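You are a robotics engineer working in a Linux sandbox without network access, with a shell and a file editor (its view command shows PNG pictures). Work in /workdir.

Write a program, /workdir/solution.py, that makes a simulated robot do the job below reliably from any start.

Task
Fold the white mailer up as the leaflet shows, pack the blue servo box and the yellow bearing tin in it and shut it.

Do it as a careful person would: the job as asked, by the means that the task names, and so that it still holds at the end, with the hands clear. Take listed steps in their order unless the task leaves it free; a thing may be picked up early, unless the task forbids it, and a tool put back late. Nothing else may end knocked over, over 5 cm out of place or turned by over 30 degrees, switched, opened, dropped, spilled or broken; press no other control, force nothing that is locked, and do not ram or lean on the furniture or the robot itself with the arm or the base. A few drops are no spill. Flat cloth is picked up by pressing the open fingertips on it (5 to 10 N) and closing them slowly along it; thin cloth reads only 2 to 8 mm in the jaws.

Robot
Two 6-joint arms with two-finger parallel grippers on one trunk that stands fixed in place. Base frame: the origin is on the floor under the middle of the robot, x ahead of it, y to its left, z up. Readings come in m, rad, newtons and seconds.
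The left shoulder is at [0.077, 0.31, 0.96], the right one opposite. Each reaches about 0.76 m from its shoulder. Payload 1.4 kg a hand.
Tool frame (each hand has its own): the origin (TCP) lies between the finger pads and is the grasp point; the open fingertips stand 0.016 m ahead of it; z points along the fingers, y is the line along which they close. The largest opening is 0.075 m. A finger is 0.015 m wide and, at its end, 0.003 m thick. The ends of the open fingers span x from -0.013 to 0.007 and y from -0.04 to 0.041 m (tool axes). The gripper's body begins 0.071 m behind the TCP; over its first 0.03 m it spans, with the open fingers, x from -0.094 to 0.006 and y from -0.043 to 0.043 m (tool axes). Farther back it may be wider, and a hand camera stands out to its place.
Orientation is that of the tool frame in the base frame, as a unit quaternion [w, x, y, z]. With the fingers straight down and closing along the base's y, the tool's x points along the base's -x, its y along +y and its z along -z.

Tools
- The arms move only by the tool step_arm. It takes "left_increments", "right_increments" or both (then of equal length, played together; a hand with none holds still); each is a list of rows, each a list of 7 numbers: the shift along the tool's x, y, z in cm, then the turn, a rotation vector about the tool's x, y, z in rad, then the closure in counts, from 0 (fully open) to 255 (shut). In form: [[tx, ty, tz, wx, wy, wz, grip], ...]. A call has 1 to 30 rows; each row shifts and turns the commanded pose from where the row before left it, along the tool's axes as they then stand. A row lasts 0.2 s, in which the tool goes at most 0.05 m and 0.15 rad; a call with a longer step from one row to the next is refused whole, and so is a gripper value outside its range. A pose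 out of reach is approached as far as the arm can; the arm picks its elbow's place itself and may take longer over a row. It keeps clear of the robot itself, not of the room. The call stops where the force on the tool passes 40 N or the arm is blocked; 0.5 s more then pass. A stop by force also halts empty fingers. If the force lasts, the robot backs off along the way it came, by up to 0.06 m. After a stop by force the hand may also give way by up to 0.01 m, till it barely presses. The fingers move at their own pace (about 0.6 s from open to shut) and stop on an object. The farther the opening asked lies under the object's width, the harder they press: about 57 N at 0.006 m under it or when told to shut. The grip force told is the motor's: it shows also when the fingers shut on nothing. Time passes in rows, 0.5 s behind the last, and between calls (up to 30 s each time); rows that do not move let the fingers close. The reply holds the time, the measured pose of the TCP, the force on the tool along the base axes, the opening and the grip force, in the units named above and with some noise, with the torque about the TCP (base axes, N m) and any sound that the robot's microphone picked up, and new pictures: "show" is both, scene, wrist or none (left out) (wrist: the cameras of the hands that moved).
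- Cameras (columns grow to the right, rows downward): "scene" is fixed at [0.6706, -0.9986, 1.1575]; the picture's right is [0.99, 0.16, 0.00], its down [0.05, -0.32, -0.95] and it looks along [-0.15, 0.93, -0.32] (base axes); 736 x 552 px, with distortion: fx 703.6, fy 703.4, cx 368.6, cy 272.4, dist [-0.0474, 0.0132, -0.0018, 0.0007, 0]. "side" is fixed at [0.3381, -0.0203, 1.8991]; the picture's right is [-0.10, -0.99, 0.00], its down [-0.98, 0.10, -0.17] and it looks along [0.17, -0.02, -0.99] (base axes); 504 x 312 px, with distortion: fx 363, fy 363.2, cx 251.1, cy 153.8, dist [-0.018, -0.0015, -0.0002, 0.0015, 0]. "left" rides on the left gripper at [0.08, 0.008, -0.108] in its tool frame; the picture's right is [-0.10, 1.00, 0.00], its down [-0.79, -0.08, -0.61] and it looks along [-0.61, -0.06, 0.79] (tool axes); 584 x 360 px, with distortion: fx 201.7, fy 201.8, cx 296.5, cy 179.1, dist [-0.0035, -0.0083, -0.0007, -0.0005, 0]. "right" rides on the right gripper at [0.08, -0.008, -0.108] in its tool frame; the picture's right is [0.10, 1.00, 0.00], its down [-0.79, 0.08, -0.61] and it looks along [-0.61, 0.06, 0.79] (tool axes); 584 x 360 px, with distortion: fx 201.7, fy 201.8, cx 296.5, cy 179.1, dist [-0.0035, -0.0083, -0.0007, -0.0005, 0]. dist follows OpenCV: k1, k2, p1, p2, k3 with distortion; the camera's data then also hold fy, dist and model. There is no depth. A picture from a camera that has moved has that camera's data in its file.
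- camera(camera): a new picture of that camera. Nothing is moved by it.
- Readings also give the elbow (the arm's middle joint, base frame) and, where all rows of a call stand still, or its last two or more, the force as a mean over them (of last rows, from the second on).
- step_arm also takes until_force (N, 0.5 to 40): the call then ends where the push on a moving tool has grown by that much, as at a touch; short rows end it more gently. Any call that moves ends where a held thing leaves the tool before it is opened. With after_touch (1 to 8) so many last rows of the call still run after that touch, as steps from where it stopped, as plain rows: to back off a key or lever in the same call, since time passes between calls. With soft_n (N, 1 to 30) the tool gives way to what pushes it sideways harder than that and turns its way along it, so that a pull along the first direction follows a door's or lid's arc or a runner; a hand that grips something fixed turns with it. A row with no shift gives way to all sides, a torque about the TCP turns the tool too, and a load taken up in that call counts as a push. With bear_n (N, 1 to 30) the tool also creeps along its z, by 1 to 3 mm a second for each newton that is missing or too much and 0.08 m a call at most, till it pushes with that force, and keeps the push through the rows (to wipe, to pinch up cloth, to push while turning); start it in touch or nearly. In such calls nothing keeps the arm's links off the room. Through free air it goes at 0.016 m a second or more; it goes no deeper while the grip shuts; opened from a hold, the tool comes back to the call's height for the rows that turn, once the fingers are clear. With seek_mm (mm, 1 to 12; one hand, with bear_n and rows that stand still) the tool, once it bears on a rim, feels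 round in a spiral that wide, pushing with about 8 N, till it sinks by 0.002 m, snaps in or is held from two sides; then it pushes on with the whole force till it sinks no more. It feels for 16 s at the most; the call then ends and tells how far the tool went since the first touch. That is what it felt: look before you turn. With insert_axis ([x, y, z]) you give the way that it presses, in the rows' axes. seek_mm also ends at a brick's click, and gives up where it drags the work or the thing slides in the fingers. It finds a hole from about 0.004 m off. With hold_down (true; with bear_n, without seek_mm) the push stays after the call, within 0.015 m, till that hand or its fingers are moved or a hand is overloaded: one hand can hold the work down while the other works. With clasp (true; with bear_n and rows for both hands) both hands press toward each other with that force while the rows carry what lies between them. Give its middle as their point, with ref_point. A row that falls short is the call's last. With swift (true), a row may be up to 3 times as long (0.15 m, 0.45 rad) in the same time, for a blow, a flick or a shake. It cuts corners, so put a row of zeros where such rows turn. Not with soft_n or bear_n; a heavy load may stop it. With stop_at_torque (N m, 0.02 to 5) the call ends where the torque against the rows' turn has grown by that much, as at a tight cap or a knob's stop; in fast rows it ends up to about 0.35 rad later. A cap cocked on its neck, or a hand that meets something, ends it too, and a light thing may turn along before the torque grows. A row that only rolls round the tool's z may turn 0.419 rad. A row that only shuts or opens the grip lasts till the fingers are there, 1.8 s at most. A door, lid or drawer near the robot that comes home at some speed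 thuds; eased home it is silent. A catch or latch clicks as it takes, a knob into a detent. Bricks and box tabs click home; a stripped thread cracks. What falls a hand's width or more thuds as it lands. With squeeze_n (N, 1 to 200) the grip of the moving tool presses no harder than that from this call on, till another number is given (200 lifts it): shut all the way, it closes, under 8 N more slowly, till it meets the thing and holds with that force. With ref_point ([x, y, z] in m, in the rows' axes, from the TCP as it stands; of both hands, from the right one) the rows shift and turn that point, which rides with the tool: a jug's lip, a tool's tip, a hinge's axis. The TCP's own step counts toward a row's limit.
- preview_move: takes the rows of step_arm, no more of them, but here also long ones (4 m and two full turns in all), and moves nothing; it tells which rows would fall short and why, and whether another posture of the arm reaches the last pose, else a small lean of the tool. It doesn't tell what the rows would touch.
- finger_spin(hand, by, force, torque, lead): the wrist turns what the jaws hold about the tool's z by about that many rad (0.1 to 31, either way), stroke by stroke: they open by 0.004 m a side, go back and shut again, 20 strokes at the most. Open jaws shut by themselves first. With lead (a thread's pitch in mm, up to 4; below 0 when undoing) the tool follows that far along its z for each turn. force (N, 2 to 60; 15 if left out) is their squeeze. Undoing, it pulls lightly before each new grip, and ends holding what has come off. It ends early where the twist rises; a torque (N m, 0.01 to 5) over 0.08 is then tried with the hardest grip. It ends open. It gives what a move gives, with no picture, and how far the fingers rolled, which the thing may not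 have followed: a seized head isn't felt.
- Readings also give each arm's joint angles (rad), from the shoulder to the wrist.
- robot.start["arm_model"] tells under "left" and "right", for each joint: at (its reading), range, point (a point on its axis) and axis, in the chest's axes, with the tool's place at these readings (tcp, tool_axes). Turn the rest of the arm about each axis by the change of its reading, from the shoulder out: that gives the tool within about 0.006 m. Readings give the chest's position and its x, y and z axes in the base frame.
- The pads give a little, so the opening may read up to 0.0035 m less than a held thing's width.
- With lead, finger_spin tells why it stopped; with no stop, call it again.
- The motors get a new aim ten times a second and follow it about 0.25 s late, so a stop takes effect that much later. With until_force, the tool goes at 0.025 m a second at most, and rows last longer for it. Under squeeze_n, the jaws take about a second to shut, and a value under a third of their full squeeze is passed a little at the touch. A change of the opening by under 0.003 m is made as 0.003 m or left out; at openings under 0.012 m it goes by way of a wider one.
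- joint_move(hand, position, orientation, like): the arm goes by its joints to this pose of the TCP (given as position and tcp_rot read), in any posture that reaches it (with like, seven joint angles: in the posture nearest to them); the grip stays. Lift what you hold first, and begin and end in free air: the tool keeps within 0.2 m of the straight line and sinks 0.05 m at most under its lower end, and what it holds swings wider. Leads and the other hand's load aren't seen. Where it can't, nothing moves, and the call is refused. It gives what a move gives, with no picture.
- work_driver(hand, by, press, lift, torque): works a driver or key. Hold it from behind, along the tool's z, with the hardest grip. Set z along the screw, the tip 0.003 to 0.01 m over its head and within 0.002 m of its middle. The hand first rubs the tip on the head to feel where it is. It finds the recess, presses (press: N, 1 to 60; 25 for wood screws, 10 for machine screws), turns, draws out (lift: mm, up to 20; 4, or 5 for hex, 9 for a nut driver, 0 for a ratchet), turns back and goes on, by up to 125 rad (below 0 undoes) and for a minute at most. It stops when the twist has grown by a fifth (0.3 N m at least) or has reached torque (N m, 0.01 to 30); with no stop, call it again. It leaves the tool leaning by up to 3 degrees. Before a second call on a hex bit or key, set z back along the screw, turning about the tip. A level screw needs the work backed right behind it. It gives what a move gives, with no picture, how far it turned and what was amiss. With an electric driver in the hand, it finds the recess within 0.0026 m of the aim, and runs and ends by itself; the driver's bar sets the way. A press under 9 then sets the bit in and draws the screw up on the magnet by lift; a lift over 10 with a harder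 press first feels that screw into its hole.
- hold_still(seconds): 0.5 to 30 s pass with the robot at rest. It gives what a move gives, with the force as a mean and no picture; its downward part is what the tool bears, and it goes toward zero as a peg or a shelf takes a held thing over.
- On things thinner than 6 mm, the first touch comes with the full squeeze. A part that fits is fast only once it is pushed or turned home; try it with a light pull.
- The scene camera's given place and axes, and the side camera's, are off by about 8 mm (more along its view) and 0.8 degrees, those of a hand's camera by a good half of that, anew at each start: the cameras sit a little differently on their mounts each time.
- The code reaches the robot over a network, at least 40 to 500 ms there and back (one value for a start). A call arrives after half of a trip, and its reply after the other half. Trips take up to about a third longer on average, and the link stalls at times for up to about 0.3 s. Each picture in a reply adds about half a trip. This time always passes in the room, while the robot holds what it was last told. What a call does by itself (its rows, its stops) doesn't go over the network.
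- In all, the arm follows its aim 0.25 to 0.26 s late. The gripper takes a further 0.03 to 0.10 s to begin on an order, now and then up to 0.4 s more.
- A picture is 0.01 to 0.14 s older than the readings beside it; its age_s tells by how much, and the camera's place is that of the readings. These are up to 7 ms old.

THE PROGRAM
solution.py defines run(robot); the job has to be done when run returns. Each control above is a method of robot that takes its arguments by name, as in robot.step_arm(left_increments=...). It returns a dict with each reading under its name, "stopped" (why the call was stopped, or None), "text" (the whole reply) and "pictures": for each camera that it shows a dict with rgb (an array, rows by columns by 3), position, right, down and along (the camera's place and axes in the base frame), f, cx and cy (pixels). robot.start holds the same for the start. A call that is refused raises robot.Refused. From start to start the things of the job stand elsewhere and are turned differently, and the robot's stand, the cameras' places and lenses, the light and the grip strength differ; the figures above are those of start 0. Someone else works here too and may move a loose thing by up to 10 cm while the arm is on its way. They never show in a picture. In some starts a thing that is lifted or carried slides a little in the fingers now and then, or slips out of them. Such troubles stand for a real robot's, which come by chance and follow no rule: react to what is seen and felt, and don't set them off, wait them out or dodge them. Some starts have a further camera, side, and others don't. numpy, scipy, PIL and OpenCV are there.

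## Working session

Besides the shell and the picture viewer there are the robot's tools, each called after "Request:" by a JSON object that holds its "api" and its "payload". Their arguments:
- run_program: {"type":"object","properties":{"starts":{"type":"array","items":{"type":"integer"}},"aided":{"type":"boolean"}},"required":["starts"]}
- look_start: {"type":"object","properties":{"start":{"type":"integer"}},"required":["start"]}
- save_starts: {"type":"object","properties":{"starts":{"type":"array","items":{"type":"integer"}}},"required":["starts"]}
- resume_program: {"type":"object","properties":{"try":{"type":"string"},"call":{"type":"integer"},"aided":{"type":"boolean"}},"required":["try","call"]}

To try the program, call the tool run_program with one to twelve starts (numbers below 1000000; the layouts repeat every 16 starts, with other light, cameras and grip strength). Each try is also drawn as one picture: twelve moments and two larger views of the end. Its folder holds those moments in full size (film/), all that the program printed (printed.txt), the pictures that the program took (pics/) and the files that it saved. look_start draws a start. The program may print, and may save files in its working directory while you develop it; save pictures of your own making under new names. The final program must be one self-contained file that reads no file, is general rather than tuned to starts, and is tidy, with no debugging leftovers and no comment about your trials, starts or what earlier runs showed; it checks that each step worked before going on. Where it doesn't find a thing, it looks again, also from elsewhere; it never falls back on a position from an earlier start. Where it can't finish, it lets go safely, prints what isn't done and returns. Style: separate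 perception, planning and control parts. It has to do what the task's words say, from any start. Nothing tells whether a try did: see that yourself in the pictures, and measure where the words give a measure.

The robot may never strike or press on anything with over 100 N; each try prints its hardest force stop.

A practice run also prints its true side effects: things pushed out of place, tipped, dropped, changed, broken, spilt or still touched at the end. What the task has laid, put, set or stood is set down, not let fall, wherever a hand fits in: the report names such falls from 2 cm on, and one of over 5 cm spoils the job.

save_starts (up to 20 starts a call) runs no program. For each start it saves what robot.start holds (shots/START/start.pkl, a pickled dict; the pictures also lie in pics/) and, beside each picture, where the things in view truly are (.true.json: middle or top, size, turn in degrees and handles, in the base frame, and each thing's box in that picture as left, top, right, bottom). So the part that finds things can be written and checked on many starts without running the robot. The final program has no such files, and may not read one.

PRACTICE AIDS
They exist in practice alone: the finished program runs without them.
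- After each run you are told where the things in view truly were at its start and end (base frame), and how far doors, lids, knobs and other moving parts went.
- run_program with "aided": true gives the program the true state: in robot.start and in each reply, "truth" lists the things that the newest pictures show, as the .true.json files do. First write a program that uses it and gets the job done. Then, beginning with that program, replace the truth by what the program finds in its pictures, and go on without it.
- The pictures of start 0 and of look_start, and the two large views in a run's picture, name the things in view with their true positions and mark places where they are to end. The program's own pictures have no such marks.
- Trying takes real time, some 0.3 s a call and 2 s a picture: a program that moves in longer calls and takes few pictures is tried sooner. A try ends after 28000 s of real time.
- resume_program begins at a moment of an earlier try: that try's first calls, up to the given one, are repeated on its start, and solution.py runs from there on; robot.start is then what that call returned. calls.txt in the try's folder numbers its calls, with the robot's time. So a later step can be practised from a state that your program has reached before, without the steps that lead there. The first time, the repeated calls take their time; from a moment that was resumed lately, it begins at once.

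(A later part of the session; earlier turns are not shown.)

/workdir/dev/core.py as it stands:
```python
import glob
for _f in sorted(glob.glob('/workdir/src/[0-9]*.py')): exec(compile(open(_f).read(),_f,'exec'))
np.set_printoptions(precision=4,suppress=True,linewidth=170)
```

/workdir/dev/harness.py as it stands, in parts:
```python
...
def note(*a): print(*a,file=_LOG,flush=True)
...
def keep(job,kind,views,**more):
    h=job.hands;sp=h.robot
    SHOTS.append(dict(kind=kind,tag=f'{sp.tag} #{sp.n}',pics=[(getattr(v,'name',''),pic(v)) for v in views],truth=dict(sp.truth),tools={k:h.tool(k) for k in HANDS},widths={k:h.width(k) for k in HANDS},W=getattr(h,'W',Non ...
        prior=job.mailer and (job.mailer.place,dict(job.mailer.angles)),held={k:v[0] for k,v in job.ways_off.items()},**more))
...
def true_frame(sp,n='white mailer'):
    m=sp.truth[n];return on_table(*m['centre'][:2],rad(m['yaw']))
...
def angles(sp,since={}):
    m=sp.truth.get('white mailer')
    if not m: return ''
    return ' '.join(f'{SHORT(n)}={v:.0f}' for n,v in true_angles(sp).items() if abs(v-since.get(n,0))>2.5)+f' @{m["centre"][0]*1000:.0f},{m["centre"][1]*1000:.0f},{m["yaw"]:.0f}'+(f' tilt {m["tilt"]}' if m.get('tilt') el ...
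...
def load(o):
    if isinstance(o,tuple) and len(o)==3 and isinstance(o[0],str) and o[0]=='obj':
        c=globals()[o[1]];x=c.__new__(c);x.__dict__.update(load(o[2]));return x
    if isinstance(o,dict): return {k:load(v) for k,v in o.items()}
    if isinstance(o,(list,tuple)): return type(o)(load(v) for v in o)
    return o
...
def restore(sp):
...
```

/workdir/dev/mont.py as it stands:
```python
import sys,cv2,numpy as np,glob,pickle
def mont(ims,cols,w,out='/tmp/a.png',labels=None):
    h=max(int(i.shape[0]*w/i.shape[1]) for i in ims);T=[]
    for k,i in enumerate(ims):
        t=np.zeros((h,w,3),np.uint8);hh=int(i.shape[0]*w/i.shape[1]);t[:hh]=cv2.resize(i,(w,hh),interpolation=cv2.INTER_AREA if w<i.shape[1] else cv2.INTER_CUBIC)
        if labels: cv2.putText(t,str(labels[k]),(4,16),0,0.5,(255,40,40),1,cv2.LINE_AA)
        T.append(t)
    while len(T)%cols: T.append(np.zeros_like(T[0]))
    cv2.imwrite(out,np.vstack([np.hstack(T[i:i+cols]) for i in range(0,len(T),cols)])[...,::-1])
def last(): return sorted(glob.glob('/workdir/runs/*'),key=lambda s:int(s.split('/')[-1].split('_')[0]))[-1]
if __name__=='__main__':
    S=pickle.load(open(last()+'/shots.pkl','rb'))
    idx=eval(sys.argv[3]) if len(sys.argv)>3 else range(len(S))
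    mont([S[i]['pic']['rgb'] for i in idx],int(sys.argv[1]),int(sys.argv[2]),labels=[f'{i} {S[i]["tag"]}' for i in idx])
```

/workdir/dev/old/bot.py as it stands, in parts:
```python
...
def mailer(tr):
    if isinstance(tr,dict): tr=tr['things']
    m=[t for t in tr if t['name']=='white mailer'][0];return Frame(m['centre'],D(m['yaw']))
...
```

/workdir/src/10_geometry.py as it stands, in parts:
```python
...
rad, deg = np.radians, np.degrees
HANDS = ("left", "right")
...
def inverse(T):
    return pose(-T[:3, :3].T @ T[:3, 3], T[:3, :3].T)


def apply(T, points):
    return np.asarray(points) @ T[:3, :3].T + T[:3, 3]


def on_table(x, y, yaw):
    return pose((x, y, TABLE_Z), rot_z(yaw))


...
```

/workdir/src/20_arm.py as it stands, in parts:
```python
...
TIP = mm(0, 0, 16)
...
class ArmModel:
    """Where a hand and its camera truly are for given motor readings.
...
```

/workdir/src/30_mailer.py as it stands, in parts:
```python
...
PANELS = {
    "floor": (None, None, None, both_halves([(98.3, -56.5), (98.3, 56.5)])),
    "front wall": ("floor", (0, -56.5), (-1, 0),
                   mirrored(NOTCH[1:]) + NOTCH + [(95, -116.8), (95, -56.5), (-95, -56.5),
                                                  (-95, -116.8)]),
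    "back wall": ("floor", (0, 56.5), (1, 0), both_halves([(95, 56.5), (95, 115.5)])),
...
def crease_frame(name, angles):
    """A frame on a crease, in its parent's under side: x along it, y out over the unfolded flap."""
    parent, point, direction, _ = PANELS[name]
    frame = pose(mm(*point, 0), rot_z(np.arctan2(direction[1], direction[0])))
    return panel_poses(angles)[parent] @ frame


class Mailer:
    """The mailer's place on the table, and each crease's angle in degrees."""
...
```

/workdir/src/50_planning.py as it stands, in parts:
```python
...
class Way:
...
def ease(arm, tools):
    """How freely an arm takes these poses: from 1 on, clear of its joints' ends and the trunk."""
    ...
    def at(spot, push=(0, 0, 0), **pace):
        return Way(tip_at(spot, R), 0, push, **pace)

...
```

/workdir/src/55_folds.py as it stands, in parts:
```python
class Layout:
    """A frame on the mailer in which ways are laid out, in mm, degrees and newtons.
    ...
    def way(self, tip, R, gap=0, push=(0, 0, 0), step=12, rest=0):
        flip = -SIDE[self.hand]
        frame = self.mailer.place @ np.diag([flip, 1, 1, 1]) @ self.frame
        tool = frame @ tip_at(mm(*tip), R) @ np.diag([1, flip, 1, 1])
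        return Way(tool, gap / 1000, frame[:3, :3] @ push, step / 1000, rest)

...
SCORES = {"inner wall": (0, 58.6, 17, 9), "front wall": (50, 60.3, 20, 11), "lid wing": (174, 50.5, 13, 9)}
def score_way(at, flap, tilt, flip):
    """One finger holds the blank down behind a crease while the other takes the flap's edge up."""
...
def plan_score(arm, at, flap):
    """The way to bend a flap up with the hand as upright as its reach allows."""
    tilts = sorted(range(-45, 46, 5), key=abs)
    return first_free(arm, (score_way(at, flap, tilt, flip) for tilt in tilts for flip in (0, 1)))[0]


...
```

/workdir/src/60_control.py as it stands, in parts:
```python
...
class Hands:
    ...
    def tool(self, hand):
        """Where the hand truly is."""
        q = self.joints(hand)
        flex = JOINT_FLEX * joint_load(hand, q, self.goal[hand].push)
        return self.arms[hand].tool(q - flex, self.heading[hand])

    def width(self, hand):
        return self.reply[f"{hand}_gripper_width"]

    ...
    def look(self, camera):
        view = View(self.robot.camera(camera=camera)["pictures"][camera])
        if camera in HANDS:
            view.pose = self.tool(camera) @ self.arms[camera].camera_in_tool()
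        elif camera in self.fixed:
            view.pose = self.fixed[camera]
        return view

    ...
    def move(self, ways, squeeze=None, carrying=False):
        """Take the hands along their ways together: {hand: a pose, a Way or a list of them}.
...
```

Request:
{"api": "run_program", "payload": {"starts": [0,3,5,7,12,8], "aided": true}}

```text
start 0: the program ran to its end; ended at 368 s after 152 calls; force stops 0; side effects: none; picture: runs/080_start0/film.png
truly, at the start (base frame, m): white mailer middle [0.485, -0.023, 0.741], turned -117.0 degrees; blue servo box middle [0.505, 0.303, 0.75], turned -156.0 degrees; white mailer inside top [0.489, -0.025, 0.743], turned -117.0 degrees; yellow bearing tin middle [0.582, -0.377, 0.748], turned -38.0 degrees; white mailer right inner wall middle [0.398, -0.196, 0.741], turned to 0.0 degrees (shut 90.0, open 0.0); white mailer right wall top middle [0.413, -0.167, 0.741], turned to 0.0 degrees (shut 90.0, open 0.0)
truly, at the end (base frame, m): white mailer middle [0.416, 0.017, 0.742], turned -89.0 degrees; blue servo box middle [0.497, 0.424, 0.75], turned -163.0 degrees; white mailer inside top [0.42, 0.017, 0.743], turned -89.0 degrees; yellow bearing tin middle [0.516, -0.409, 0.748], turned -15.0 degrees; white mailer left inner wall middle [0.412, 0.208, 0.752], turned to 22.4 degrees (shut 90.0, open 0.0); white mailer right inner wall middle [0.42, -0.174, 0.753], turned to 22.7 degrees (shut 90.0, open 0.0); white mailer left wall top middle [0.412, 0.178, 0.742], turned to -0.6 degrees (shut 90.0, open 0.0); white mailer right wall top middle [0.42, -0.144, 0.742], turned to 0.2 degrees (shut 90.0, open 0.0); white mailer left front ear middle [0.331, 0.135, 0.753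], turned to -0.0 degrees (shut 90.0, open 0.0); white mailer left outer wall middle [0.413, 0.145, 0.742], turned to 0.1 degrees (shut 90.0, open 0.0); white mailer right outer wall middle [0.419, -0.111, 0.742], turned to -0.0 degrees (shut 90.0, open 0.0); white mailer right front ear middle [0.337, -0.105, 0.753], turned to 0.0 degrees (shut 90.0, open 0.0); white mailer left back ear middle [0.498, 0.138, 0.742], turned to 0.3 degrees (shut 90.0, open 0.0); white mailer right back ear middle [0.503, -0.101, 0.742], turned to 0.3 degrees (shut 90.0, open 0.0); white mailer front wall middle [0.333, 0.015, 0.754], turned to 25.2 degrees (shut 90.0, open 0.0); white mailer left lid wing middle [0.585, 0.129, 0.745], turned to 9.5 degrees (shut 90.0, open 0.0)
truly, parts that move: white mailer right inner wall turns from 90 (shut) to 0 (open) degrees: 0 at the start, 0 to 22.8 on the way, 22.7 at the end; white mailer right wall top turns from 90 (shut) to 0 (open) degrees: 0 at the start, 0 to 5.1 on the way, 0.2 at the end; white mailer right outer wall turns from 90 (shut) to 0 (open) degrees: -0 at the start, -0.2 to 0.2 on the way, -0 at the end; white mailer right front ear turns from 90 (shut) to 0 (open) degrees: -0 at the start, -0 to -0 on the way, 0 at the end; white mailer right back ear turns from 90 (shut) to 0 (open) degrees: 0 at the start, 0 to 0.3 on the way, 0.3 at the end; white mailer left front ear turns from 90 (shut) to 0 (open) degrees: -0 at the start, -0 to 0.1 on the way, -0 at the end; white mailer right lid wing turns from 90 (shut) to 0 (open) degrees: 0 at the start, 0 to 0 on the way, 0 at the end; white mailer front wall turns from 90 (shut) to 0 (open) degrees: 0 at the start, 0 to 52.7 on the way, 25.2 at the end

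start 3: the program ran to its end; ended at 227 s after 113 calls; force stops 1, the hardest at 40 N; side effects: parcel front is still touched; picture: runs/080_start3/film.png
truly, at the start (base frame, m): white mailer middle [0.394, -0.128, 0.741], turned 23.0 degrees; blue servo box middle [0.42, 0.22, 0.75], turned -29.0 degrees; white mailer inside top [0.393, -0.125, 0.743], turned 23.0 degrees; yellow bearing tin middle [0.482, -0.361, 0.748], turned 75.0 degrees; white mailer left front ear middle [0.318, -0.254, 0.741], turned to -0.0 degrees (shut 90.0, open 0.0); white mailer front wall middle [0.428, -0.207, 0.741], turned to 0.0 degrees (shut 90.0, open 0.0); white mailer left outer wall middle [0.277, -0.179, 0.741], turned to -0.0 degrees (shut 90.0, open 0.0); white mailer left wall top middle [0.247, -0.192, 0.741], turned to -0.0 degrees (shut 90.0, open 0.0); white mailer left inner wall middle [0.217, -0.205, 0.741], turned to -0.0 degrees (shut 90.0, open 0.0); white mailer right front ear middle [0.538, -0.159, 0.741], turned to -0.0 degrees (shut 90.0, open 0.0); white mailer left back ear middle [0.251, -0.098, 0.741], turned to 0.0 degrees (shut 90.0, open 0.0); white mailer back wall middle [0.36, -0.049, 0.741], turned to -0.0 degrees (shut 90.0, open 0.0); white mailer right outer wall middle [0.512, -0.078, 0.741], turned to -0.0 degrees (shut 90.0, open 0.0); white mailer right wall top middle [0.542, -0.065, 0.741], turned to 0.0 degrees (shut 90.0, open 0.0); white mailer right back ear middle [0.471, -0.003, 0.741], turned to 0.0 degrees (shut 90.0, open 0.0); white mailer left lid wing middle [0.227, -0.014, 0.741], turned to 0.0 degrees (shut 90.0, open 0.0)
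truly, at the end (base frame, m): white mailer middle [0.209, 0.083, 0.102], turned 139.0 degrees; blue servo box middle [0.41, 0.423, 0.75], turned 20.0 degrees; white mailer inside top [0.211, 0.086, 0.099], turned 139.0 degrees; yellow bearing tin middle [0.483, -0.406, 0.748], turned 136.0 degrees; mailer leaflet middle [0.796, -0.168, 0.873], turned -90.0 degrees
truly, parts that move: white mailer left front ear turns from 90 (shut) to 0 (open) degrees: -0 at the start, -0 to -0 on the way, 0 at the end; white mailer front wall turns from 90 (shut) to 0 (open) degrees: 0 at the start, 0 to 1.2 on the way, 0.4 at the end; white mailer left outer wall turns from 90 (shut) to 0 (open) degrees: -0 at the start, -0.8 to 0.9 on the way, 0.6 at the end; white mailer left wall top turns from 90 (shut) to 0 (open) degrees: -0 at the start, -0 to -0 on the way, 0 at the end; white mailer left inner wall turns from 90 (shut) to 0 (open) degrees: -0 at the start, -0 to -0 on the way, -0 at the end; white mailer right front ear turns from 90 (shut) to 0 (open) degrees: -0 at the start, -0 to -0 on the way, 0 at the end; white mailer left back ear turns from 90 (shut) to 0 (open) degrees: 0 at the start, 0 to 0.3 on the way, 0.3 at the end; white mailer back wall turns from 90 (shut) to 0 (open) degrees: -0 at the start, -0.3 to 0.3 on the way, -0.3 at the end
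While sliding the mailer into reach: stopped in row 20 (left hand): the force on the tool passed its limit at 40 N (the readings are from after the stop); the commanded pose is now the measured one.
While sliding the mailer into reach: the left hand cannot reach its way.
While sliding the mailer into reach: the left hand cannot reach its way.

start 5: the program ran to its end; ended at 369 s after 167 calls; force stops 1, the hardest at 40 N; side effects: none; picture: runs/080_start5/film.png
truly, at the start (base frame, m): white mailer middle [0.458, -0.053, 0.741], turned -25.0 degrees; blue servo box middle [0.44, 0.354, 0.75], turned 57.0 degrees; white mailer inside top [0.46, -0.05, 0.743], turned -25.0 degrees; yellow bearing tin middle [0.436, -0.272, 0.748], turned -144.0 degrees; white mailer left inner wall middle [0.283, 0.028, 0.741], turned to 0.0 degrees (shut 90.0, open 0.0); white mailer left wall top middle [0.312, 0.014, 0.741], turned to 0.0 degrees (shut 90.0, open 0.0); white mailer left outer wall middle [0.342, 0.0, 0.741], turned to -0.0 degrees (shut 90.0, open 0.0); white mailer left back ear middle [0.385, 0.074, 0.741], turned to 0.0 degrees (shut 90.0, open 0.0); white mailer left front ear middle [0.314, -0.08, 0.741], turned to -0.0 degrees (shut 90.0, open 0.0); white mailer left lid wing middle [0.431, 0.148, 0.741], turned to 0.0 degrees (shut 90.0, open 0.0); white mailer back wall middle [0.494, 0.025, 0.741], turned to -0.0 degrees (shut 90.0, open 0.0); white mailer lid middle [0.529, 0.101, 0.741], turned to -0.0 degrees (shut 90.0, open 0.0); white mailer front wall middle [0.422, -0.131, 0.741], turned to 0.0 degrees (shut 90.0, open 0.0); white mailer tuck flap middle [0.563, 0.175, 0.741], turned to -0.0 degrees (shut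 90.0, open 0.0); white mailer right back ear middle [0.602, -0.027, 0.741], turned to 0.0 degrees (shut 90.0, open 0.0); white mailer right lid wing middle [0.628, 0.056, 0.741], turned to 0.0 degrees (shut 90.0, open 0.0)
truly, at the end (base frame, m): white mailer middle [0.41, -0.006, 0.742], turned -91.0 degrees; blue servo box middle [0.442, 0.411, 0.75], turned 16.0 degrees; white mailer inside top [0.414, -0.006, 0.743], turned -91.0 degrees; yellow bearing tin middle [0.436, -0.424, 0.748], turned -94.0 degrees; white mailer right inner wall middle [0.408, -0.197, 0.754], turned to 23.4 degrees (shut 90.0, open 0.0); white mailer left inner wall middle [0.412, 0.185, 0.753], turned to 23.8 degrees (shut 90.0, open 0.0); white mailer right wall top middle [0.408, -0.167, 0.742], turned to 0.6 degrees (shut 90.0, open 0.0); white mailer left wall top middle [0.412, 0.155, 0.742], turned to -0.4 degrees (shut 90.0, open 0.0); white mailer right front ear middle [0.327, -0.125, 0.753], turned to 0.2 degrees (shut 90.0, open 0.0); white mailer right outer wall middle [0.409, -0.134, 0.742], turned to 0.5 degrees (shut 90.0, open 0.0); white mailer left front ear middle [0.329, 0.115, 0.753], turned to 0.1 degrees (shut 90.0, open 0.0); white mailer left outer wall middle [0.412, 0.122, 0.742], turned to 0.1 degrees (shut 90.0, open 0.0); white mailer right back ear middle [0.493, -0.127, 0.742], turned to 0.2 degrees (shut 90.0, open 0.0); white mailer left back ear middle [0.496, 0.113, 0.742], turned to 0.2 degrees (shut 90.0, open 0.0); white mailer front wall middle [0.327, -0.005, 0.753], turned to 24.1 degrees (shut 90.0, open 0.0); white mailer right lid wing middle [0.58, -0.117, 0.742], turned to 0.3 degrees (shut 90.0, open 0.0)
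truly, parts that move: white mailer left inner wall turns from 90 (shut) to 0 (open) degrees: 0 at the start, 0 to 24.2 on the way, 23.8 at the end; white mailer left wall top turns from 90 (shut) to 0 (open) degrees: 0 at the start, -0.4 to 6.8 on the way, -0.4 at the end; white mailer left outer wall turns from 90 (shut) to 0 (open) degrees: -0 at the start, -0.1 to 0.7 on the way, 0.1 at the end; white mailer left back ear turns from 90 (shut) to 0 (open) degrees: 0 at the start, 0 to 0.3 on the way, 0.2 at the end; white mailer left front ear turns from 90 (shut) to 0 (open) degrees: -0 at the start, -0 to 0.1 on the way, 0.1 at the end; white mailer left lid wing turns from 90 (shut) to 0 (open) degrees: 0 at the start, 0 to 1.3 on the way, 0.4 at the end; white mailer back wall turns from 90 (shut) to 0 (open) degrees: -0 at the start, -0.5 to -0 on the way, 0 at the end; white mailer lid turns from 90 (shut) to 0 (open) degrees: -0 at the start, -0.1 to 0.1 on the way, -0.1 at the end
While bending up the front wall: stopped in row 30 (left hand): the force on the tool passed its limit at 40 N (the readings are from after the stop); the commanded pose is now the measured one.

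start 7: the program ran to its end; ended at 21 s after 11 calls; force stops 0; side effects: none; picture: runs/080_start7/film.png
truly, at the start (base frame, m): white mailer middle [0.298, 0.017, 0.741], turned -63.0 degrees; blue servo box middle [0.414, 0.326, 0.75], turned 143.0 degrees; white mailer inside top [0.301, 0.019, 0.743], turned -63.0 degrees; yellow bearing tin middle [0.373, -0.312, 0.748], turned 22.0 degrees; white mailer right front ear middle [0.278, -0.128, 0.741], turned to -0.0 degrees (shut 90.0, open 0.0); white mailer right outer wall middle [0.357, -0.097, 0.741], turned to -0.0 degrees (shut 90.0, open 0.0); white mailer right wall top middle [0.372, -0.126, 0.741], turned to 0.0 degrees (shut 90.0, open 0.0); white mailer right inner wall middle [0.387, -0.155, 0.741], turned to 0.0 degrees (shut 90.0, open 0.0); white mailer right back ear middle [0.428, -0.051, 0.741], turned to 0.0 degrees (shut 90.0, open 0.0); white mailer front wall middle [0.222, -0.022, 0.741], turned to 0.0 degrees (shut 90.0, open 0.0); white mailer back wall middle [0.374, 0.057, 0.741], turned to -0.0 degrees (shut 90.0, open 0.0); white mailer right lid wing middle [0.5, -0.001, 0.741], turned to 0.0 degrees (shut 90.0, open 0.0); white mailer left front ear middle [0.167, 0.084, 0.741], turned to -0.0 degrees (shut 90.0, open 0.0); white mailer lid middle [0.449, 0.095, 0.741], turned to -0.0 degrees (shut 90.0, open 0.0); white mailer left outer wall middle [0.239, 0.131, 0.741], turned to -0.0 degrees (shut 90.0, open 0.0); white mailer left inner wall middle [0.209, 0.188, 0.741], turned to 0.0 degrees (shut 90.0, open 0.0)
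truly, at the end (base frame, m): white mailer middle [0.298, 0.017, 0.741], turned -63.0 degrees; blue servo box middle [0.414, 0.326, 0.75], turned 143.0 degrees; white mailer inside top [0.301, 0.019, 0.743], turned -63.0 degrees; yellow bearing tin middle [0.373, -0.312, 0.748], turned 22.0 degrees; white mailer left outer wall middle [0.239, 0.131, 0.741], turned to -0.0 degrees (shut 90.0, open 0.0); white mailer left wall top middle [0.224, 0.16, 0.741], turned to 0.0 degrees (shut 90.0, open 0.0); white mailer left front ear middle [0.167, 0.084, 0.741], turned to -0.0 degrees (shut 90.0, open 0.0); white mailer left inner wall middle [0.209, 0.188, 0.741], turned to 0.0 degrees (shut 90.0, open 0.0); white mailer left back ear middle [0.318, 0.162, 0.741], turned to 0.0 degrees (shut 90.0, open 0.0); white mailer front wall middle [0.222, -0.022, 0.741], turned to 0.0 degrees (shut 90.0, open 0.0); white mailer back wall middle [0.374, 0.057, 0.741], turned to -0.0 degrees (shut 90.0, open 0.0); white mailer left lid wing middle [0.4, 0.192, 0.741], turned to 0.0 degrees (shut 90.0, open 0.0); white mailer lid middle [0.449, 0.095, 0.741], turned to -0.0 degrees (shut 90.0, open 0.0); white mailer right outer wall middle [0.357, -0.097, 0.741], turned to -0.0 degrees (shut 90.0, open 0.0); white mailer right front ear middle [0.278, -0.128, 0.741], turned to -0.0 degrees (shut 90.0, open 0.0); white mailer right back ear middle [0.428, -0.051, 0.741], turned to 0.0 degrees (shut 90.0, open 0.0)
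truly, parts that move: white mailer right front ear turns from 90 (shut) to 0 (open) degrees: -0 at the start, -0 to -0 on the way, -0 at the end; white mailer right outer wall turns from 90 (shut) to 0 (open) degrees: -0 at the start, -0 to -0 on the way, -0 at the end; white mailer right wall top turns from 90 (shut) to 0 (open) degrees: 0 at the start, 0 to 0 on the way, 0 at the end; white mailer right inner wall turns from 90 (shut) to 0 (open) degrees: 0 at the start, 0 to 0 on the way, 0 at the end; white mailer right back ear turns from 90 (shut) to 0 (open) degrees: 0 at the start, 0 to 0 on the way, 0 at the end; white mailer front wall turns from 90 (shut) to 0 (open) degrees: 0 at the start, 0 to 0 on the way, 0 at the end; white mailer back wall turns from 90 (shut) to 0 (open) degrees: -0 at the start, -0 to -0 on the way, -0 at the end; white mailer right lid wing turns from 90 (shut) to 0 (open) degrees: 0 at the start, 0 to 0 on the way, 0 at the end

start 12: the program ran to its end; ended at 314 s after 135 calls; force stops 4, the hardest at 43 N; side effects: none; picture: runs/080_start12/film.png
truly, at the start (base frame, m): white mailer middle [0.427, 0.054, 0.741], turned -139.0 degrees; blue servo box middle [0.4, 0.32, 0.75], turned 137.0 degrees; white mailer inside top [0.43, 0.051, 0.743], turned -139.0 degrees; yellow bearing tin middle [0.501, -0.326, 0.748], turned 18.0 degrees; white mailer right inner wall middle [0.281, -0.073, 0.741], turned to 0.0 degrees (shut 90.0, open 0.0); white mailer front wall middle [0.371, 0.118, 0.741], turned to 0.0 degrees (shut 90.0, open 0.0); white mailer right wall top middle [0.306, -0.052, 0.741], turned to 0.0 degrees (shut 90.0, open 0.0); white mailer right front ear middle [0.281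, 0.039, 0.741], turned to -0.0 degrees (shut 90.0, open 0.0); white mailer right outer wall middle [0.331, -0.03, 0.741], turned to -0.0 degrees (shut 90.0, open 0.0); white mailer right back ear middle [0.392, -0.089, 0.741], turned to 0.0 degrees (shut 90.0, open 0.0); white mailer right lid wing middle [0.457, -0.147, 0.741], turned to 0.0 degrees (shut 90.0, open 0.0); white mailer left front ear middle [0.463, 0.196, 0.741], turned to -0.0 degrees (shut 90.0, open 0.0); white mailer back wall middle [0.484, -0.011, 0.741], turned to -0.0 degrees (shut 90.0, open 0.0); white mailer left outer wall middle [0.524, 0.137, 0.741], turned to -0.0 degrees (shut 90.0, open 0.0); white mailer lid middle [0.539, -0.075, 0.741], turned to -0.0 degrees (shut 90.0, open 0.0); white mailer left wall top middle [0.549, 0.159, 0.741], turned to 0.0 degrees (shut 90.0, open 0.0)
truly, at the end (base frame, m): white mailer middle [0.386, -0.011, 0.742], turned -89.0 degrees; blue servo box middle [0.4, 0.411, 0.75], turned -161.0 degrees; white mailer inside top [0.39, -0.011, 0.743], turned -89.0 degrees; yellow bearing tin middle [0.493, -0.418, 0.748], turned 60.0 degrees; white mailer left inner wall middle [0.384, 0.18, 0.754], turned to 23.2 degrees (shut 90.0, open 0.0); white mailer right inner wall middle [0.388, -0.202, 0.753], turned to 23.1 degrees (shut 90.0, open 0.0); white mailer left wall top middle [0.385, 0.15, 0.742], turned to 0.7 degrees (shut 90.0, open 0.0); white mailer right wall top middle [0.387, -0.172, 0.742], turned to -0.5 degrees (shut 90.0, open 0.0); white mailer left outer wall middle [0.385, 0.117, 0.742], turned to 0.3 degrees (shut 90.0, open 0.0); white mailer right outer wall middle [0.387, -0.139, 0.742], turned to 0.1 degrees (shut 90.0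, open 0.0); white mailer right front ear middle [0.302, -0.132, 0.742], turned to 0.2 degrees (shut 90.0, open 0.0); white mailer left front ear middle [0.3, 0.108, 0.742], turned to 0.3 degrees (shut 90.0, open 0.0); white mailer left back ear middle [0.47, 0.11, 0.742], turned to 0.0 degrees (shut 90.0, open 0.0); white mailer right back ear middle [0.472, -0.13, 0.742], turned to 0.2 degrees (shut 90.0, open 0.0); white mailer front wall middle [0.3, -0.012, 0.742], turned to 0.3 degrees (shut 90.0, open 0.0); white mailer left lid wing middle [0.556, 0.099, 0.742], turned to 0.0 degrees (shut 90.0, open 0.0)
truly, parts that move: white mailer right inner wall turns from 90 (shut) to 0 (open) degrees: 0 at the start, 0 to 23.4 on the way, 23.1 at the end; white mailer front wall turns from 90 (shut) to 0 (open) degrees: 0 at the start, 0 to 0.3 on the way, 0.3 at the end; white mailer right wall top turns from 90 (shut) to 0 (open) degrees: 0 at the start, -0.6 to 6.5 on the way, -0.5 at the end; white mailer right front ear turns from 90 (shut) to 0 (open) degrees: -0 at the start, -0 to 0.2 on the way, 0.2 at the end; white mailer right outer wall turns from 90 (shut) to 0 (open) degrees: -0 at the start, -0.2 to 0.2 on the way, 0.1 at the end; white mailer right back ear turns from 90 (shut) to 0 (open) degrees: 0 at the start, 0 to 0.2 on the way, 0.2 at the end; white mailer right lid wing turns from 90 (shut) to 0 (open) degrees: 0 at the start, 0 to 0 on the way, 0 at the end; white mailer left front ear turns from 90 (shut) to 0 (open) degrees: -0 at the start, -0 to 0.3 on the way, 0.3 at the end
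While bending up the front wall: stopped in row 30 (left hand): the force on the tool passed its limit at 40 N (the readings are from after the stop); the commanded pose is now the measured one.
While bending up the front wall: stopped in row 28 (left hand): the force on the tool passed its limit at 43 N (the readings are from after the stop); the commanded pose is now the measured one.
While bending up the front wall: stopped in row 26 (left hand): the force on the tool passed its limit at 40 N (the readings are from after the stop); the commanded pose is now the measured one.
While bending up the front wall: stopped in row 27 (left hand): the force on the tool passed its limit at 42 N (the readings are from after the stop); the commanded pose is now the measured one.

start 8: the program ran to its end; ended at 122 s after 55 calls; force stops 0; side effects: none; picture: runs/080_start8/film.png
truly, at the start (base frame, m): white mailer middle [0.4, -0.18, 0.741], turned -121.0 degrees; blue servo box middle [0.332, 0.249, 0.75], turned 61.0 degrees; white mailer inside top [0.403, -0.182, 0.743], turned -121.0 degrees; yellow bearing tin middle [0.332, -0.467, 0.748], turned 70.0 degrees; white mailer right wall top middle [0.317, -0.318, 0.741], turned to 0.0 degrees (shut 90.0, open 0.0); white mailer right inner wall middle [0.301, -0.345, 0.741], turned to 0.0 degrees (shut 90.0, open 0.0); white mailer right outer wall middle [0.334, -0.29, 0.741], turned to -0.0 degrees (shut 90.0, open 0.0); white mailer right front ear middle [0.266, -0.239, 0.741], turned to -0.0 degrees (shut 90.0, open 0.0); white mailer right back ear middle [0.411, -0.326, 0.741], turned to 0.0 degrees (shut 90.0, open 0.0); white mailer front wall middle [0.326, -0.136, 0.741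], turned to 0.0 degrees (shut 90.0, open 0.0); white mailer back wall middle [0.474, -0.224, 0.741], turned to -0.0 degrees (shut 90.0, open 0.0); white mailer right lid wing middle [0.491, -0.361, 0.741], turned to 0.0 degrees (shut 90.0, open 0.0); white mailer lid middle [0.546, -0.267, 0.741], turned to -0.0 degrees (shut 90.0, open 0.0); white mailer left outer wall middle [0.466, -0.07, 0.741], turned to -0.0 degrees (shut 90.0, open 0.0); white mailer left front ear middle [0.389, -0.033, 0.741], turned to -0.0 degrees (shut 90.0, open 0.0); white mailer left back ear middle [0.534, -0.121, 0.741], turned to 0.0 degrees (shut 90.0, open 0.0)
truly, at the end (base frame, m): white mailer middle [0.4, -0.18, 0.741], turned -121.0 degrees; blue servo box middle [0.345, 0.41, 0.75], turned 23.0 degrees; white mailer inside top [0.403, -0.182, 0.743], turned -121.0 degrees; yellow bearing tin middle [0.332, -0.467, 0.748], turned 70.0 degrees; white mailer right inner wall middle [0.301, -0.345, 0.741], turned to 0.0 degrees (shut 90.0, open 0.0); white mailer right wall top middle [0.317, -0.318, 0.741], turned to 0.0 degrees (shut 90.0, open 0.0); white mailer right outer wall middle [0.334, -0.29, 0.741], turned to -0.0 degrees (shut 90.0, open 0.0); white mailer right front ear middle [0.266, -0.239, 0.741], turned to -0.0 degrees (shut 90.0, open 0.0); white mailer right back ear middle [0.411, -0.326, 0.741], turned to 0.0 degrees (shut 90.0, open 0.0); white mailer right lid wing middle [0.491, -0.361, 0.741], turned to 0.0 degrees (shut 90.0, open 0.0); white mailer front wall middle [0.326, -0.136, 0.741], turned to 0.0 degrees (shut 90.0, open 0.0); white mailer back wall middle [0.474, -0.224, 0.741], turned to -0.0 degrees (shut 90.0, open 0.0); white mailer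 lid middle [0.546, -0.267, 0.741], turned to -0.0 degrees (shut 90.0, open 0.0); white mailer tuck flap middle [0.615, -0.309, 0.741], turned to -0.0 degrees (shut 90.0, open 0.0); white mailer left front ear middle [0.389, -0.033, 0.741], turned to -0.0 degrees (shut 90.0, open 0.0); white mailer left outer wall middle [0.466, -0.07, 0.741], turned to -0.0 degrees (shut 90.0, open 0.0)
truly, parts that move: white mailer right wall top turns from 90 (shut) to 0 (open) degrees: 0 at the start, 0 to 0 on the way, 0 at the end; white mailer right inner wall turns from 90 (shut) to 0 (open) degrees: 0 at the start, 0 to 0 on the way, 0 at the end; white mailer right outer wall turns from 90 (shut) to 0 (open) degrees: -0 at the start, -0 to -0 on the way, -0 at the end; white mailer right front ear turns from 90 (shut) to 0 (open) degrees: -0 at the start, -0 to -0 on the way, -0 at the end; white mailer right back ear turns from 90 (shut) to 0 (open) degrees: 0 at the start, 0 to 0 on the way, 0 at the end; white mailer front wall turns from 90 (shut) to 0 (open) degrees: 0 at the start, 0 to 0 on the way, 0 at the end; white mailer back wall turns from 90 (shut) to 0 (open) degrees: -0 at the start, -0 to -0 on the way, -0 at the end; white mailer right lid wing turns from 90 (shut) to 0 (open) degrees: 0 at the start, 0 to 0 on the way, 0 at the end
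```

```bash
cd /workdir; dev/lg 6 150 'misfits|^find|left the tool'
```

```text
#### 080_start0
world shift [-4.3 -8.6] -0.6
== survey call 46 t=104
LOOK 69 shift: @485,-23,-117
LOOK 78 slide: @435,-2,-99
LOOK 87 slide: @404,8,-90
== prepare call 88 t=187
LOOK 96 score: RIW=23 @403,4,-89
LOOK 104 score: LIW=23 @403,3,-90
LOOK 112 score: FW=25 @406,2,-90
LOOK 120 score: @408,5,-90
LOOK 128 score: @411,9,-89
LOOK 136 score: @413,12,-89
LOOK 144 score: @415,16,-89
LOOK 152 score: LLW=10 @416,17,-89
, in main
 f();checkpoint(job,n)
 ~^^
 File "solution.py", line 1618, in score
 self.score("left", flap)
 ~~~~~~~~~~^^^^^^^^^^^^^^
 File "solution.py", line 1500, in score
 self.achieve(f"bending up the {flap}", lambda: self.at(hand).angle(flap) >= 12, act, tries=5)
 ~~~~~~~~~~~~^^^^^^^^^^^^^^^^^^^^^^^^^^^^^^^^^^^^^^^^^^^^^^^^^^^^^^^^^^^^^^^^^^^^^^^^^^^^^^^^^
 File "solution.py", line 1435, in achieve
 raise Unfinished(goal)
<run_path>.Unfinished: bending up the lid wing

END FW=25 LLW=10 LIW=22 RIW=23 @416,17,-89 calls 152 real 534 from 17:18:01
#### 080_start3
world shift [5.2 -9. ] -1.6
== survey call 46 t=92
LOOK 69 shift: @394,-128,23
LOOK 78 slide: @327,-65,10
LOOK 87 slide: @316,-16,4
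 #88 stopped in row 20 (left hand): the force on the tool passed its limit at 40 N 
LOOK 95 back_off: @315,-16,4
LOOK 104 back_off: @310,32,19
 #108 heard: thud
LOOK 113 back_off: @209,83,139 tilt 155
tries=7)
 ~~~~~~~~~~~~^^^^^^^^^^^^^^^^^^^^^^^^^^^^^^^^^^^^^^^^^^^^^^^^^^^^^^^
 File "solution.py", line 1429, in achieve
 act()
 ~~~^^
 File "solution.py", line 1478, in slide
 ways, end = plan_slide(self.hands.arms, self.mailer.place, goal, self.table)
 ~~~~~~~~~~^^^^^^^^^^^^^^^^^^^^^^^^^^^^^^^^^^^^^^^^^^^^^^^^^^^^^^
 File "solution.py", line 696, in plan_slide
 raise Unfinished("sliding the blank into reach")
<run_path>.Unfinished: sliding the blank into reach

END @209,83,139 tilt 155 calls 113 real 337 from 17:17:41
#### 080_start5
world shift [-4.2 6.3] 1.0
== survey call 46 t=92
LOOK 69 shift: @458,-53,-25
LOOK 78 slide: @394,-7,-90
== prepare call 79 t=150
LOOK 87 score: @393,-10,-90
LOOK 95 score: RIW=24 @393,-14,-89
LOOK 103 score: LIW=24 @393,-15,-90
 #104 stopped in row 30 (left hand): the force on the tool passed its limit at 40 N 
LOOK 111 back_off: @394,-16,-90
LOOK 119 score: FW=4 @393,-18,-89
LOOK 127 score: FW=24 @389,-18,-90
LOOK 135 score: @394,-15,-90
LOOK 143 score: @398,-12,-90
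LOOK 151 score: @402,-9,-90
LOOK 159 score: @406,-5,-91
LOOK 167 score: @410,-6,-91
, in main
 f();checkpoint(job,n)
 ~^^
 File "solution.py", line 1618, in score
 self.score("left", flap)
 ~~~~~~~~~~^^^^^^^^^^^^^^
 File "solution.py", line 1500, in score
 self.achieve(f"bending up the {flap}", lambda: self.at(hand).angle(flap) >= 12, act, tries=5)
 ~~~~~~~~~~~~^^^^^^^^^^^^^^^^^^^^^^^^^^^^^^^^^^^^^^^^^^^^^^^^^^^^^^^^^^^^^^^^^^^^^^^^^^^^^^^^^
 File "solution.py", line 1435, in achieve
 raise Unfinished(goal)
<run_path>.Unfinished: bending up the lid wing

END FW=24 LIW=24 RIW=23 @410,-6,-91 calls 167 real 581 from 17:17:39
#### 080_start7
 #11 left hand out of reach, approached as far as the arm can: row 18 (row 18: the arm would meet the robot's body; short by 0.007 m and 0.105 rad)
ound(hands, hand, places[-1]), sightings
 ~~~~~~~~~~^^^^^^^^^^^^^^^^^^^^^^^^^
 File "solution.py", line 1327, in look_round
 hands.move({hand: Way(tool, rest=1)})
 ~~~~~~~~~~^^^^^^^^^^^^^^^^^^^^^^^^^^^
 File "solution.py", line 1676, in _move2
 try: _move(self,ways,*a,**k)
 ~~~~~^^^^^^^^^^^^^^^^^^
 File "solution.py", line 1233, in move
 raise Hindered(self.reply["stopped"] or "a pose was out of reach")
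<run_path>.Hindered: a pose was out of reach

END @298,17,-63 calls 11 real 16 from 17:17:38
#### 080_start8
world shift [-5. 5.] 0.2
== survey call 46 t=105
 #55 left hand out of reach, approached as far as the arm can: row 8 (row 8: the arm would meet the robot's body; short by 0.005 m and 0.0 rad)
y(park_pose(hand), OPENING)])
 ~~~~~~~~~^^^^^^^^^^^^^^^^^^^^^^^^^^^^^^^^^^^^^^^^^^^^^
 File "solution.py", line 1387, in move
 self.hands.move({hand: way}, squeeze, carrying)
 ~~~~~~~~~~~~~~~^^^^^^^^^^^^^^^^^^^^^^^^^^^^^^^^
 File "solution.py", line 1676, in _move2
 try: _move(self,ways,*a,**k)
 ~~~~~^^^^^^^^^^^^^^^^^^
 File "solution.py", line 1233, in move
 raise Hindered(self.reply["stopped"] or "a pose was out of reach")
<run_path>.Hindered: a pose was out of reach

END @400,-180,-121 calls 55 real 119 from 17:18:02
#### 080_start12
world shift [15.5 3.2] -0.1
== survey call 46 t=110
LOOK 69 shift: @427,54,-139
LOOK 78 slide: @381,-4,-91
== prepare call 79 t=174
LOOK 87 score: RIW=23 @381,-6,-91
LOOK 95 score: LIW=23 @382,-5,-91
 #96 stopped in row 30 (left hand): the force on the tool passed its limit at 40 N 
LOOK 103 back_off: @382,-6,-91
LOOK 111 score: @386,-9,-90
 #112 stopped in row 28 (left hand): the force on the tool passed its limit at 43 N 
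LOOK 119 back_off: @386,-10,-90
 #120 stopped in row 26 (left hand): the force on the tool passed its limit at 40 N 
LOOK 127 back_off: @386,-10,-90
 #128 stopped in row 27 (left hand): the force on the tool passed its limit at 42 N 
LOOK 135 back_off: @386,-11,-89
in main
 f();checkpoint(job,n)
 ~^^
 File "solution.py", line 1618, in score
 self.score("left", flap)
 ~~~~~~~~~~^^^^^^^^^^^^^^
 File "solution.py", line 1500, in score
 self.achieve(f"bending up the {flap}", lambda: self.at(hand).angle(flap) >= 12, act, tries=5)
 ~~~~~~~~~~~~^^^^^^^^^^^^^^^^^^^^^^^^^^^^^^^^^^^^^^^^^^^^^^^^^^^^^^^^^^^^^^^^^^^^^^^^^^^^^^^^^
 File "solution.py", line 1435, in achieve
 raise Unfinished(goal)
<run_path>.Unfinished: bending up the front wall

END LIW=23 RIW=23 @386,-11,-89 calls 135 real 453 from 17:17:41
```

```bash
cd /workdir; cat > dev/x.py <<'E'
CFG.update(verbose=False)
def tips(hands,h,C):
    w=hands.width(h);s=np.sign((C[:3,:3].T@hands.tool(h)[:3,1])[1]);f=lambda t:np.round(apply(inverse(C)@hands.tool(h),t)*1000,1)
    return f(TIP-[0,s*w/2,0]),f(TIP+[0,s*w/2,0])[1:]
def main(sp):
    job,name=restore(sp);H=job.hands
    for flap in('lid wing','front wall'):
        job.look();h='left';at=job.at(h);way=plan_score(H.arms[h],at,flap);cr=flap if flap in PANELS else 'left '+flap
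        note(flap,np.round((inverse(job.mailer.place@crease_frame(cr,{}))@way[2].tool)[:3,:3],2).tolist())
        for k,part in enumerate([way[:2],way[2:3],way[3:4],way[4:5],way[5:6],way[6:7],way[7:8],way[8:]]):
            job.move(h,part,SCORES[flap][-1] if k==0 else None);C=H.W@true_frame(sp)@crease_frame(cr,{})
            note(k,*tips(H,h,C),round(H.width(h)*1000,1),H.reply[h+'_gripper_force'],np.round(C[:3,:3].T@H.reply[h+'_contact_force']),angles(sp))
            if k in(1,2,3,4): keep(job,'x',[H.look(h)])
E
dev/mk dev/x.py
```

```text
(no output)
```

Request:
{"api": "resume_program", "payload": {"try": "080_start5", "call": 79, "aided": true}}

```text
start 5: the program ran to its end; ended at 197 s after 34 calls; force stops 0; side effects: none; picture: runs/081_start5/film.png
truly, at the start (base frame, m): white mailer middle [0.458, -0.053, 0.741], turned -25.0 degrees; blue servo box middle [0.44, 0.354, 0.75], turned 57.0 degrees; white mailer inside top [0.46, -0.05, 0.743], turned -25.0 degrees; yellow bearing tin middle [0.436, -0.272, 0.748], turned -144.0 degrees; white mailer left inner wall middle [0.283, 0.028, 0.741], turned to 0.0 degrees (shut 90.0, open 0.0); white mailer left wall top middle [0.312, 0.014, 0.741], turned to 0.0 degrees (shut 90.0, open 0.0); white mailer left outer wall middle [0.342, 0.0, 0.741], turned to -0.0 degrees (shut 90.0, open 0.0); white mailer left back ear middle [0.385, 0.074, 0.741], turned to 0.0 degrees (shut 90.0, open 0.0); white mailer left front ear middle [0.314, -0.08, 0.741], turned to -0.0 degrees (shut 90.0, open 0.0); white mailer left lid wing middle [0.431, 0.148, 0.741], turned to 0.0 degrees (shut 90.0, open 0.0); white mailer back wall middle [0.494, 0.025, 0.741], turned to -0.0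 degrees (shut 90.0, open 0.0); white mailer lid middle [0.529, 0.101, 0.741], turned to -0.0 degrees (shut 90.0, open 0.0); white mailer front wall middle [0.422, -0.131, 0.741], turned to 0.0 degrees (shut 90.0, open 0.0); white mailer tuck flap middle [0.563, 0.175, 0.741], turned to -0.0 degrees (shut 90.0, open 0.0); white mailer right back ear middle [0.602, -0.027, 0.741], turned to 0.0 degrees (shut 90.0, open 0.0); white mailer right lid wing middle [0.628, 0.056, 0.741], turned to 0.0 degrees (shut 90.0, open 0.0)
truly, at the end (base frame, m): white mailer middle [0.393, -0.004, 0.742], turned -89.0 degrees; blue servo box middle [0.442, 0.411, 0.75], turned 16.0 degrees; white mailer inside top [0.397, -0.004, 0.743], turned -89.0 degrees; yellow bearing tin middle [0.436, -0.424, 0.748], turned -94.0 degrees; white mailer front wall middle [0.31, -0.005, 0.753], turned to 24.2 degrees (shut 90.0, open 0.0); white mailer left front ear middle [0.309, 0.115, 0.753], turned to 0.0 degrees (shut 90.0, open 0.0); white mailer left outer wall middle [0.391, 0.124, 0.742], turned to 0.2 degrees (shut 90.0, open 0.0); white mailer right inner wall middle [0.396, -0.197, 0.742], turned to -0.0 degrees (shut 90.0, open 0.0); white mailer right wall top middle [0.395, -0.165, 0.742], turned to -0.0 degrees (shut 90.0, open 0.0); white mailer left wall top middle [0.391, 0.157, 0.742], turned to 0.0 degrees (shut 90.0, open 0.0); white mailer right outer wall middle [0.395, -0.132, 0.742], turned to 0.1 degrees (shut 90.0, open 0.0); white mailer right front ear middle [0.312, -0.125, 0.753], turned to 0.1 degrees (shut 90.0, open 0.0); white mailer left inner wall middle [0.39, 0.189, 0.742], turned to 0.0 degrees (shut 90.0, open 0.0); white mailer back wall middle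 [0.479, -0.003, 0.742], turned to -0.0 degrees (shut 90.0, open 0.0); white mailer left back ear middle [0.476, 0.117, 0.742], turned to 0.1 degrees (shut 90.0, open 0.0); white mailer right back ear middle [0.479, -0.123, 0.742], turned to 0.0 degrees (shut 90.0, open 0.0)
truly, parts that move: white mailer left inner wall turns from 90 (shut) to 0 (open) degrees: 0 at the start, 0 to 0 on the way, 0 at the end; white mailer left wall top turns from 90 (shut) to 0 (open) degrees: 0 at the start, 0 to 0 on the way, 0 at the end; white mailer left outer wall turns from 90 (shut) to 0 (open) degrees: -0 at the start, -0 to 0.2 on the way, 0.2 at the end; white mailer left back ear turns from 90 (shut) to 0 (open) degrees: 0 at the start, 0 to 0.1 on the way, 0.1 at the end; white mailer left front ear turns from 90 (shut) to 0 (open) degrees: -0 at the start, -0 to -0 on the way, 0 at the end; white mailer left lid wing turns from 90 (shut) to 0 (open) degrees: 0 at the start, 0 to 1.4 on the way, 1.4 at the end; white mailer back wall turns from 90 (shut) to 0 (open) degrees: -0 at the start, -0.1 to -0 on the way, -0 at the end; white mailer lid turns from 90 (shut) to 0 (open) degrees: -0 at the start, -0 to 0.1 on the way, 0 at the end
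```

```bash
cd /workdir; dev/lg; cat > dev/shots.py <<'E'
"""python3 dev/shots.py run cols width 'expr over S giving (shot,pic) pairs' [crop]"""
import sys,pickle,glob
from mont import *
r=last() if sys.argv[1]=='-' else glob.glob(f'/workdir/runs/{sys.argv[1]}*')[0]
S=pickle.load(open(r+'/shots.pkl','rb'));sel=eval(sys.argv[4]);crop=eval(sys.argv[5]) if len(sys.argv)>5 else np.s_[:,:]
mont([S[i]['pics'][j][1]['rgb'][crop] for i,j in sel],int(sys.argv[2]),int(sys.argv[3]),labels=[f'{i} {S[i]["tag"]}' for i,j in sel])
E
python3 dev/shots.py - 2 600 "[(i,0) for i in range(len(S)) if S[i]['kind']=='x'][:4]" "np.s_[120:300,150:450]"
```

```text
#### 081_start5
resumed /workdir/runs/080_start5/ck_prepare.pkl 0.001
LOOK 84 : @394,-7,-90
lid wing [[-0.77, -0.0, 0.64], [-0.03, 1.0, -0.04], [-0.64, -0.05, -0.76]]
0 [172.5 -8.4 31.5] [59.6 28. ] 68.1 0.1 [-2. 2. 2.] @394,-7,-90
1 [167.9 -7.4 5.5] [60.6 2.6] 68.1 0.1 [-4. 1. 5.] @394,-7,-90
2 [170.1 -9.2 8.8] [58.6 5.9] 67.9 0.1 [-3. 2. 17.] @394,-7,-90
3 [172.1 -11.1 8.7] [46.9 6.1] 58.0 7.4 [-1. 2. 17.] @394,-5,-89
4 [171.8 -9.9 9.2] [27.9 12.4] 38.0 0.0 [-2. 1. 16.] @394,-4,-89
5 [171.3 -11.3 9.9] [19.3 17.7] 31.6 0.1 [-3. 1. 14.] @394,-3,-89
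6 [170.7 -14.9 10.9] [6.3 33.4] 31.0 0.0 [-1. 4. 12.] @394,-3,-89
7 [173.8 -20.7 74.1] [47.9 104.8] 75.1 0.0 [6. -5. -1.] @395,-4,-89
LOOK 101 main: @395,-4,-89
front wall [[0.91, -0.0, -0.42], [-0.02, -1.0, -0.05], [-0.42, 0.05, -0.91]]
0 [51.5 -5.8 26.9] [69. 23.1] 74.8 0.0 [1. -0. 1.] @395,-4,-89
1 [54.2 -2.8 5.9] [71.9 2.4] 74.8 0.1 [4. 0. 9.] @395,-4,-89
2 [55.8 -0.1 3.1] [74.3 1.1] 74.5 0.0 [1. -0. 26.] @395,-4,-89
3 [53.1 1.2 4.8] [59.4 2.8] 58.3 11.0 [0. 1. 27.] @392,-3,-89
4 [52. -1.5 6.9] [55.9 12.7] 57.7 7.9 [-2. 6. 24.] FW=8 @392,-3,-89
5 [53. -2.1 7.2] [52.9 22.7] 57.1 12.4 [-0. 5. 22.] FW=18 @392,-3,-89
6 [55.8 -1. 8.4] [35.5 49.7] 55.1 11.3 [-0. 6. 21.] FW=50 @392,-3,-89
7 [49. -10.4 76.7] [58.2 107.2] 75.1 0.1 [-3. -6. -0.] FW=24 @393,-4,-89
END FW=24 @393,-4,-89 calls 113 real 42 from 17:31:22
```

View /tmp/a.png

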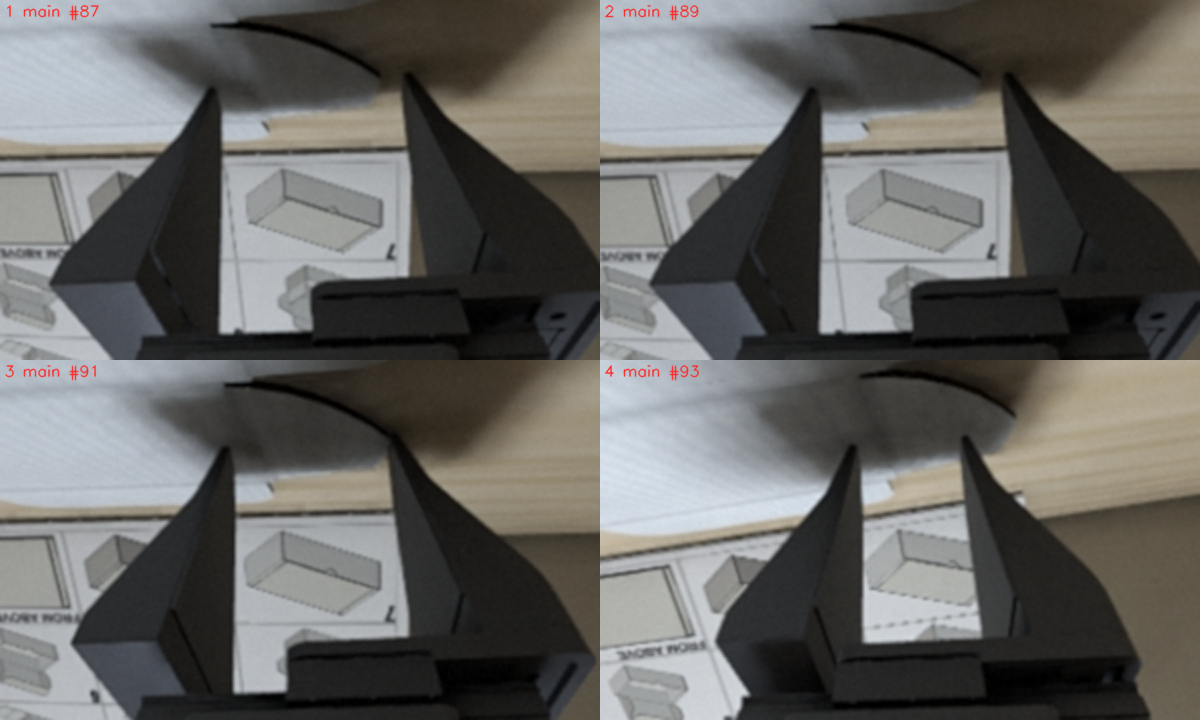

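```bash
cd /workdir/dev; cat > t.py <<'E'
from core import *
arms={h:ArmModel(h,np.eye(4)) for h in HANDS}
SCORES['lid wing']=(182,50.5,13,9);SCORES['back ear']=(80,53,13,9);SCORES['front ear']=(-80,53,13,9)
def tilt(h,m,flap):
    at=Layout(m,h);out=[]
    for sl in(np.s_[2:7],np.s_[:]):
        out.append(next((f'{t:3d}' for t in sorted(range(-45,46,5),key=abs) for f in(0,1) if ease(arms[h],score_way(at,flap,t,f)[sl])>=1),'  -'))
    return '/'.join(out)
for yaw in(-90,-75,-60):
  for y in(0,.04,.08):
    print(yaw,y,' | '.join(' '.join(tilt(h,Mailer(on_table(x,y,rad(yaw))),f) for h,f in(('left','front wall'),('left','lid wing'),('left','back ear'),('left','front ear'))) for x in(.35,.38,.41)))
E
python3 t.py
```

```text
-90 0   0/ 20 -15/-35   0/-20  10/  - |   0/ 30 -20/-40   0/-25   0/  - |   0/ 40 -25/-45  -5/-25   0/-15
-90 0.04   0/ 20 -10/-30   0/-15  10/  - |   0/ 30 -15/-30   0/-15   0/  0 |   0/ 30 -25/-35   0/-20   0/ -5
-90 0.08   0/ 15  -5/-20   0/-10  10/ 10 |   0/ 20 -15/-25   0/-10   0/  0 |   0/ 30 -20/-30   0/-15   0/  0
-75 0   0/  5  -5/-35   0/-30  25/  - |   0/ 10 -15/-40   0/-35  15/  - |   0/ 20 -20/-45   0/-35   0/  -
-75 0.04   0/  5   0/-30   0/-20  25/  - |   0/ 10 -10/-35   0/-25  15/  - |   0/ 20 -15/-40   0/-30   0/  -
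-75 0.08   0/  0   0/-25   0/-15  25/  - |   0/ 10  -5/-30   0/-20  15/  - |   0/ 20 -15/-35   0/-20   0/  -
-60 0 -15/  -   0/-45   0/  -  35/  - |   0/  0   0/-45   0/-40  25/  - |   0/  5 -10/  -   0/-40  10/  -
-60 0.04 -15/  -   0/-35   0/-25  35/  - |   0/  0   0/-40   0/-35  25/  - |   0/  5  -5/-40   0/-40  10/  -
-60 0.08 -15/  -   0/-30   0/-25  35/  - |   0/  0   0/-30   0/-30  25/  - |   0/  5  -5/-35   0/-30  10/  -
```

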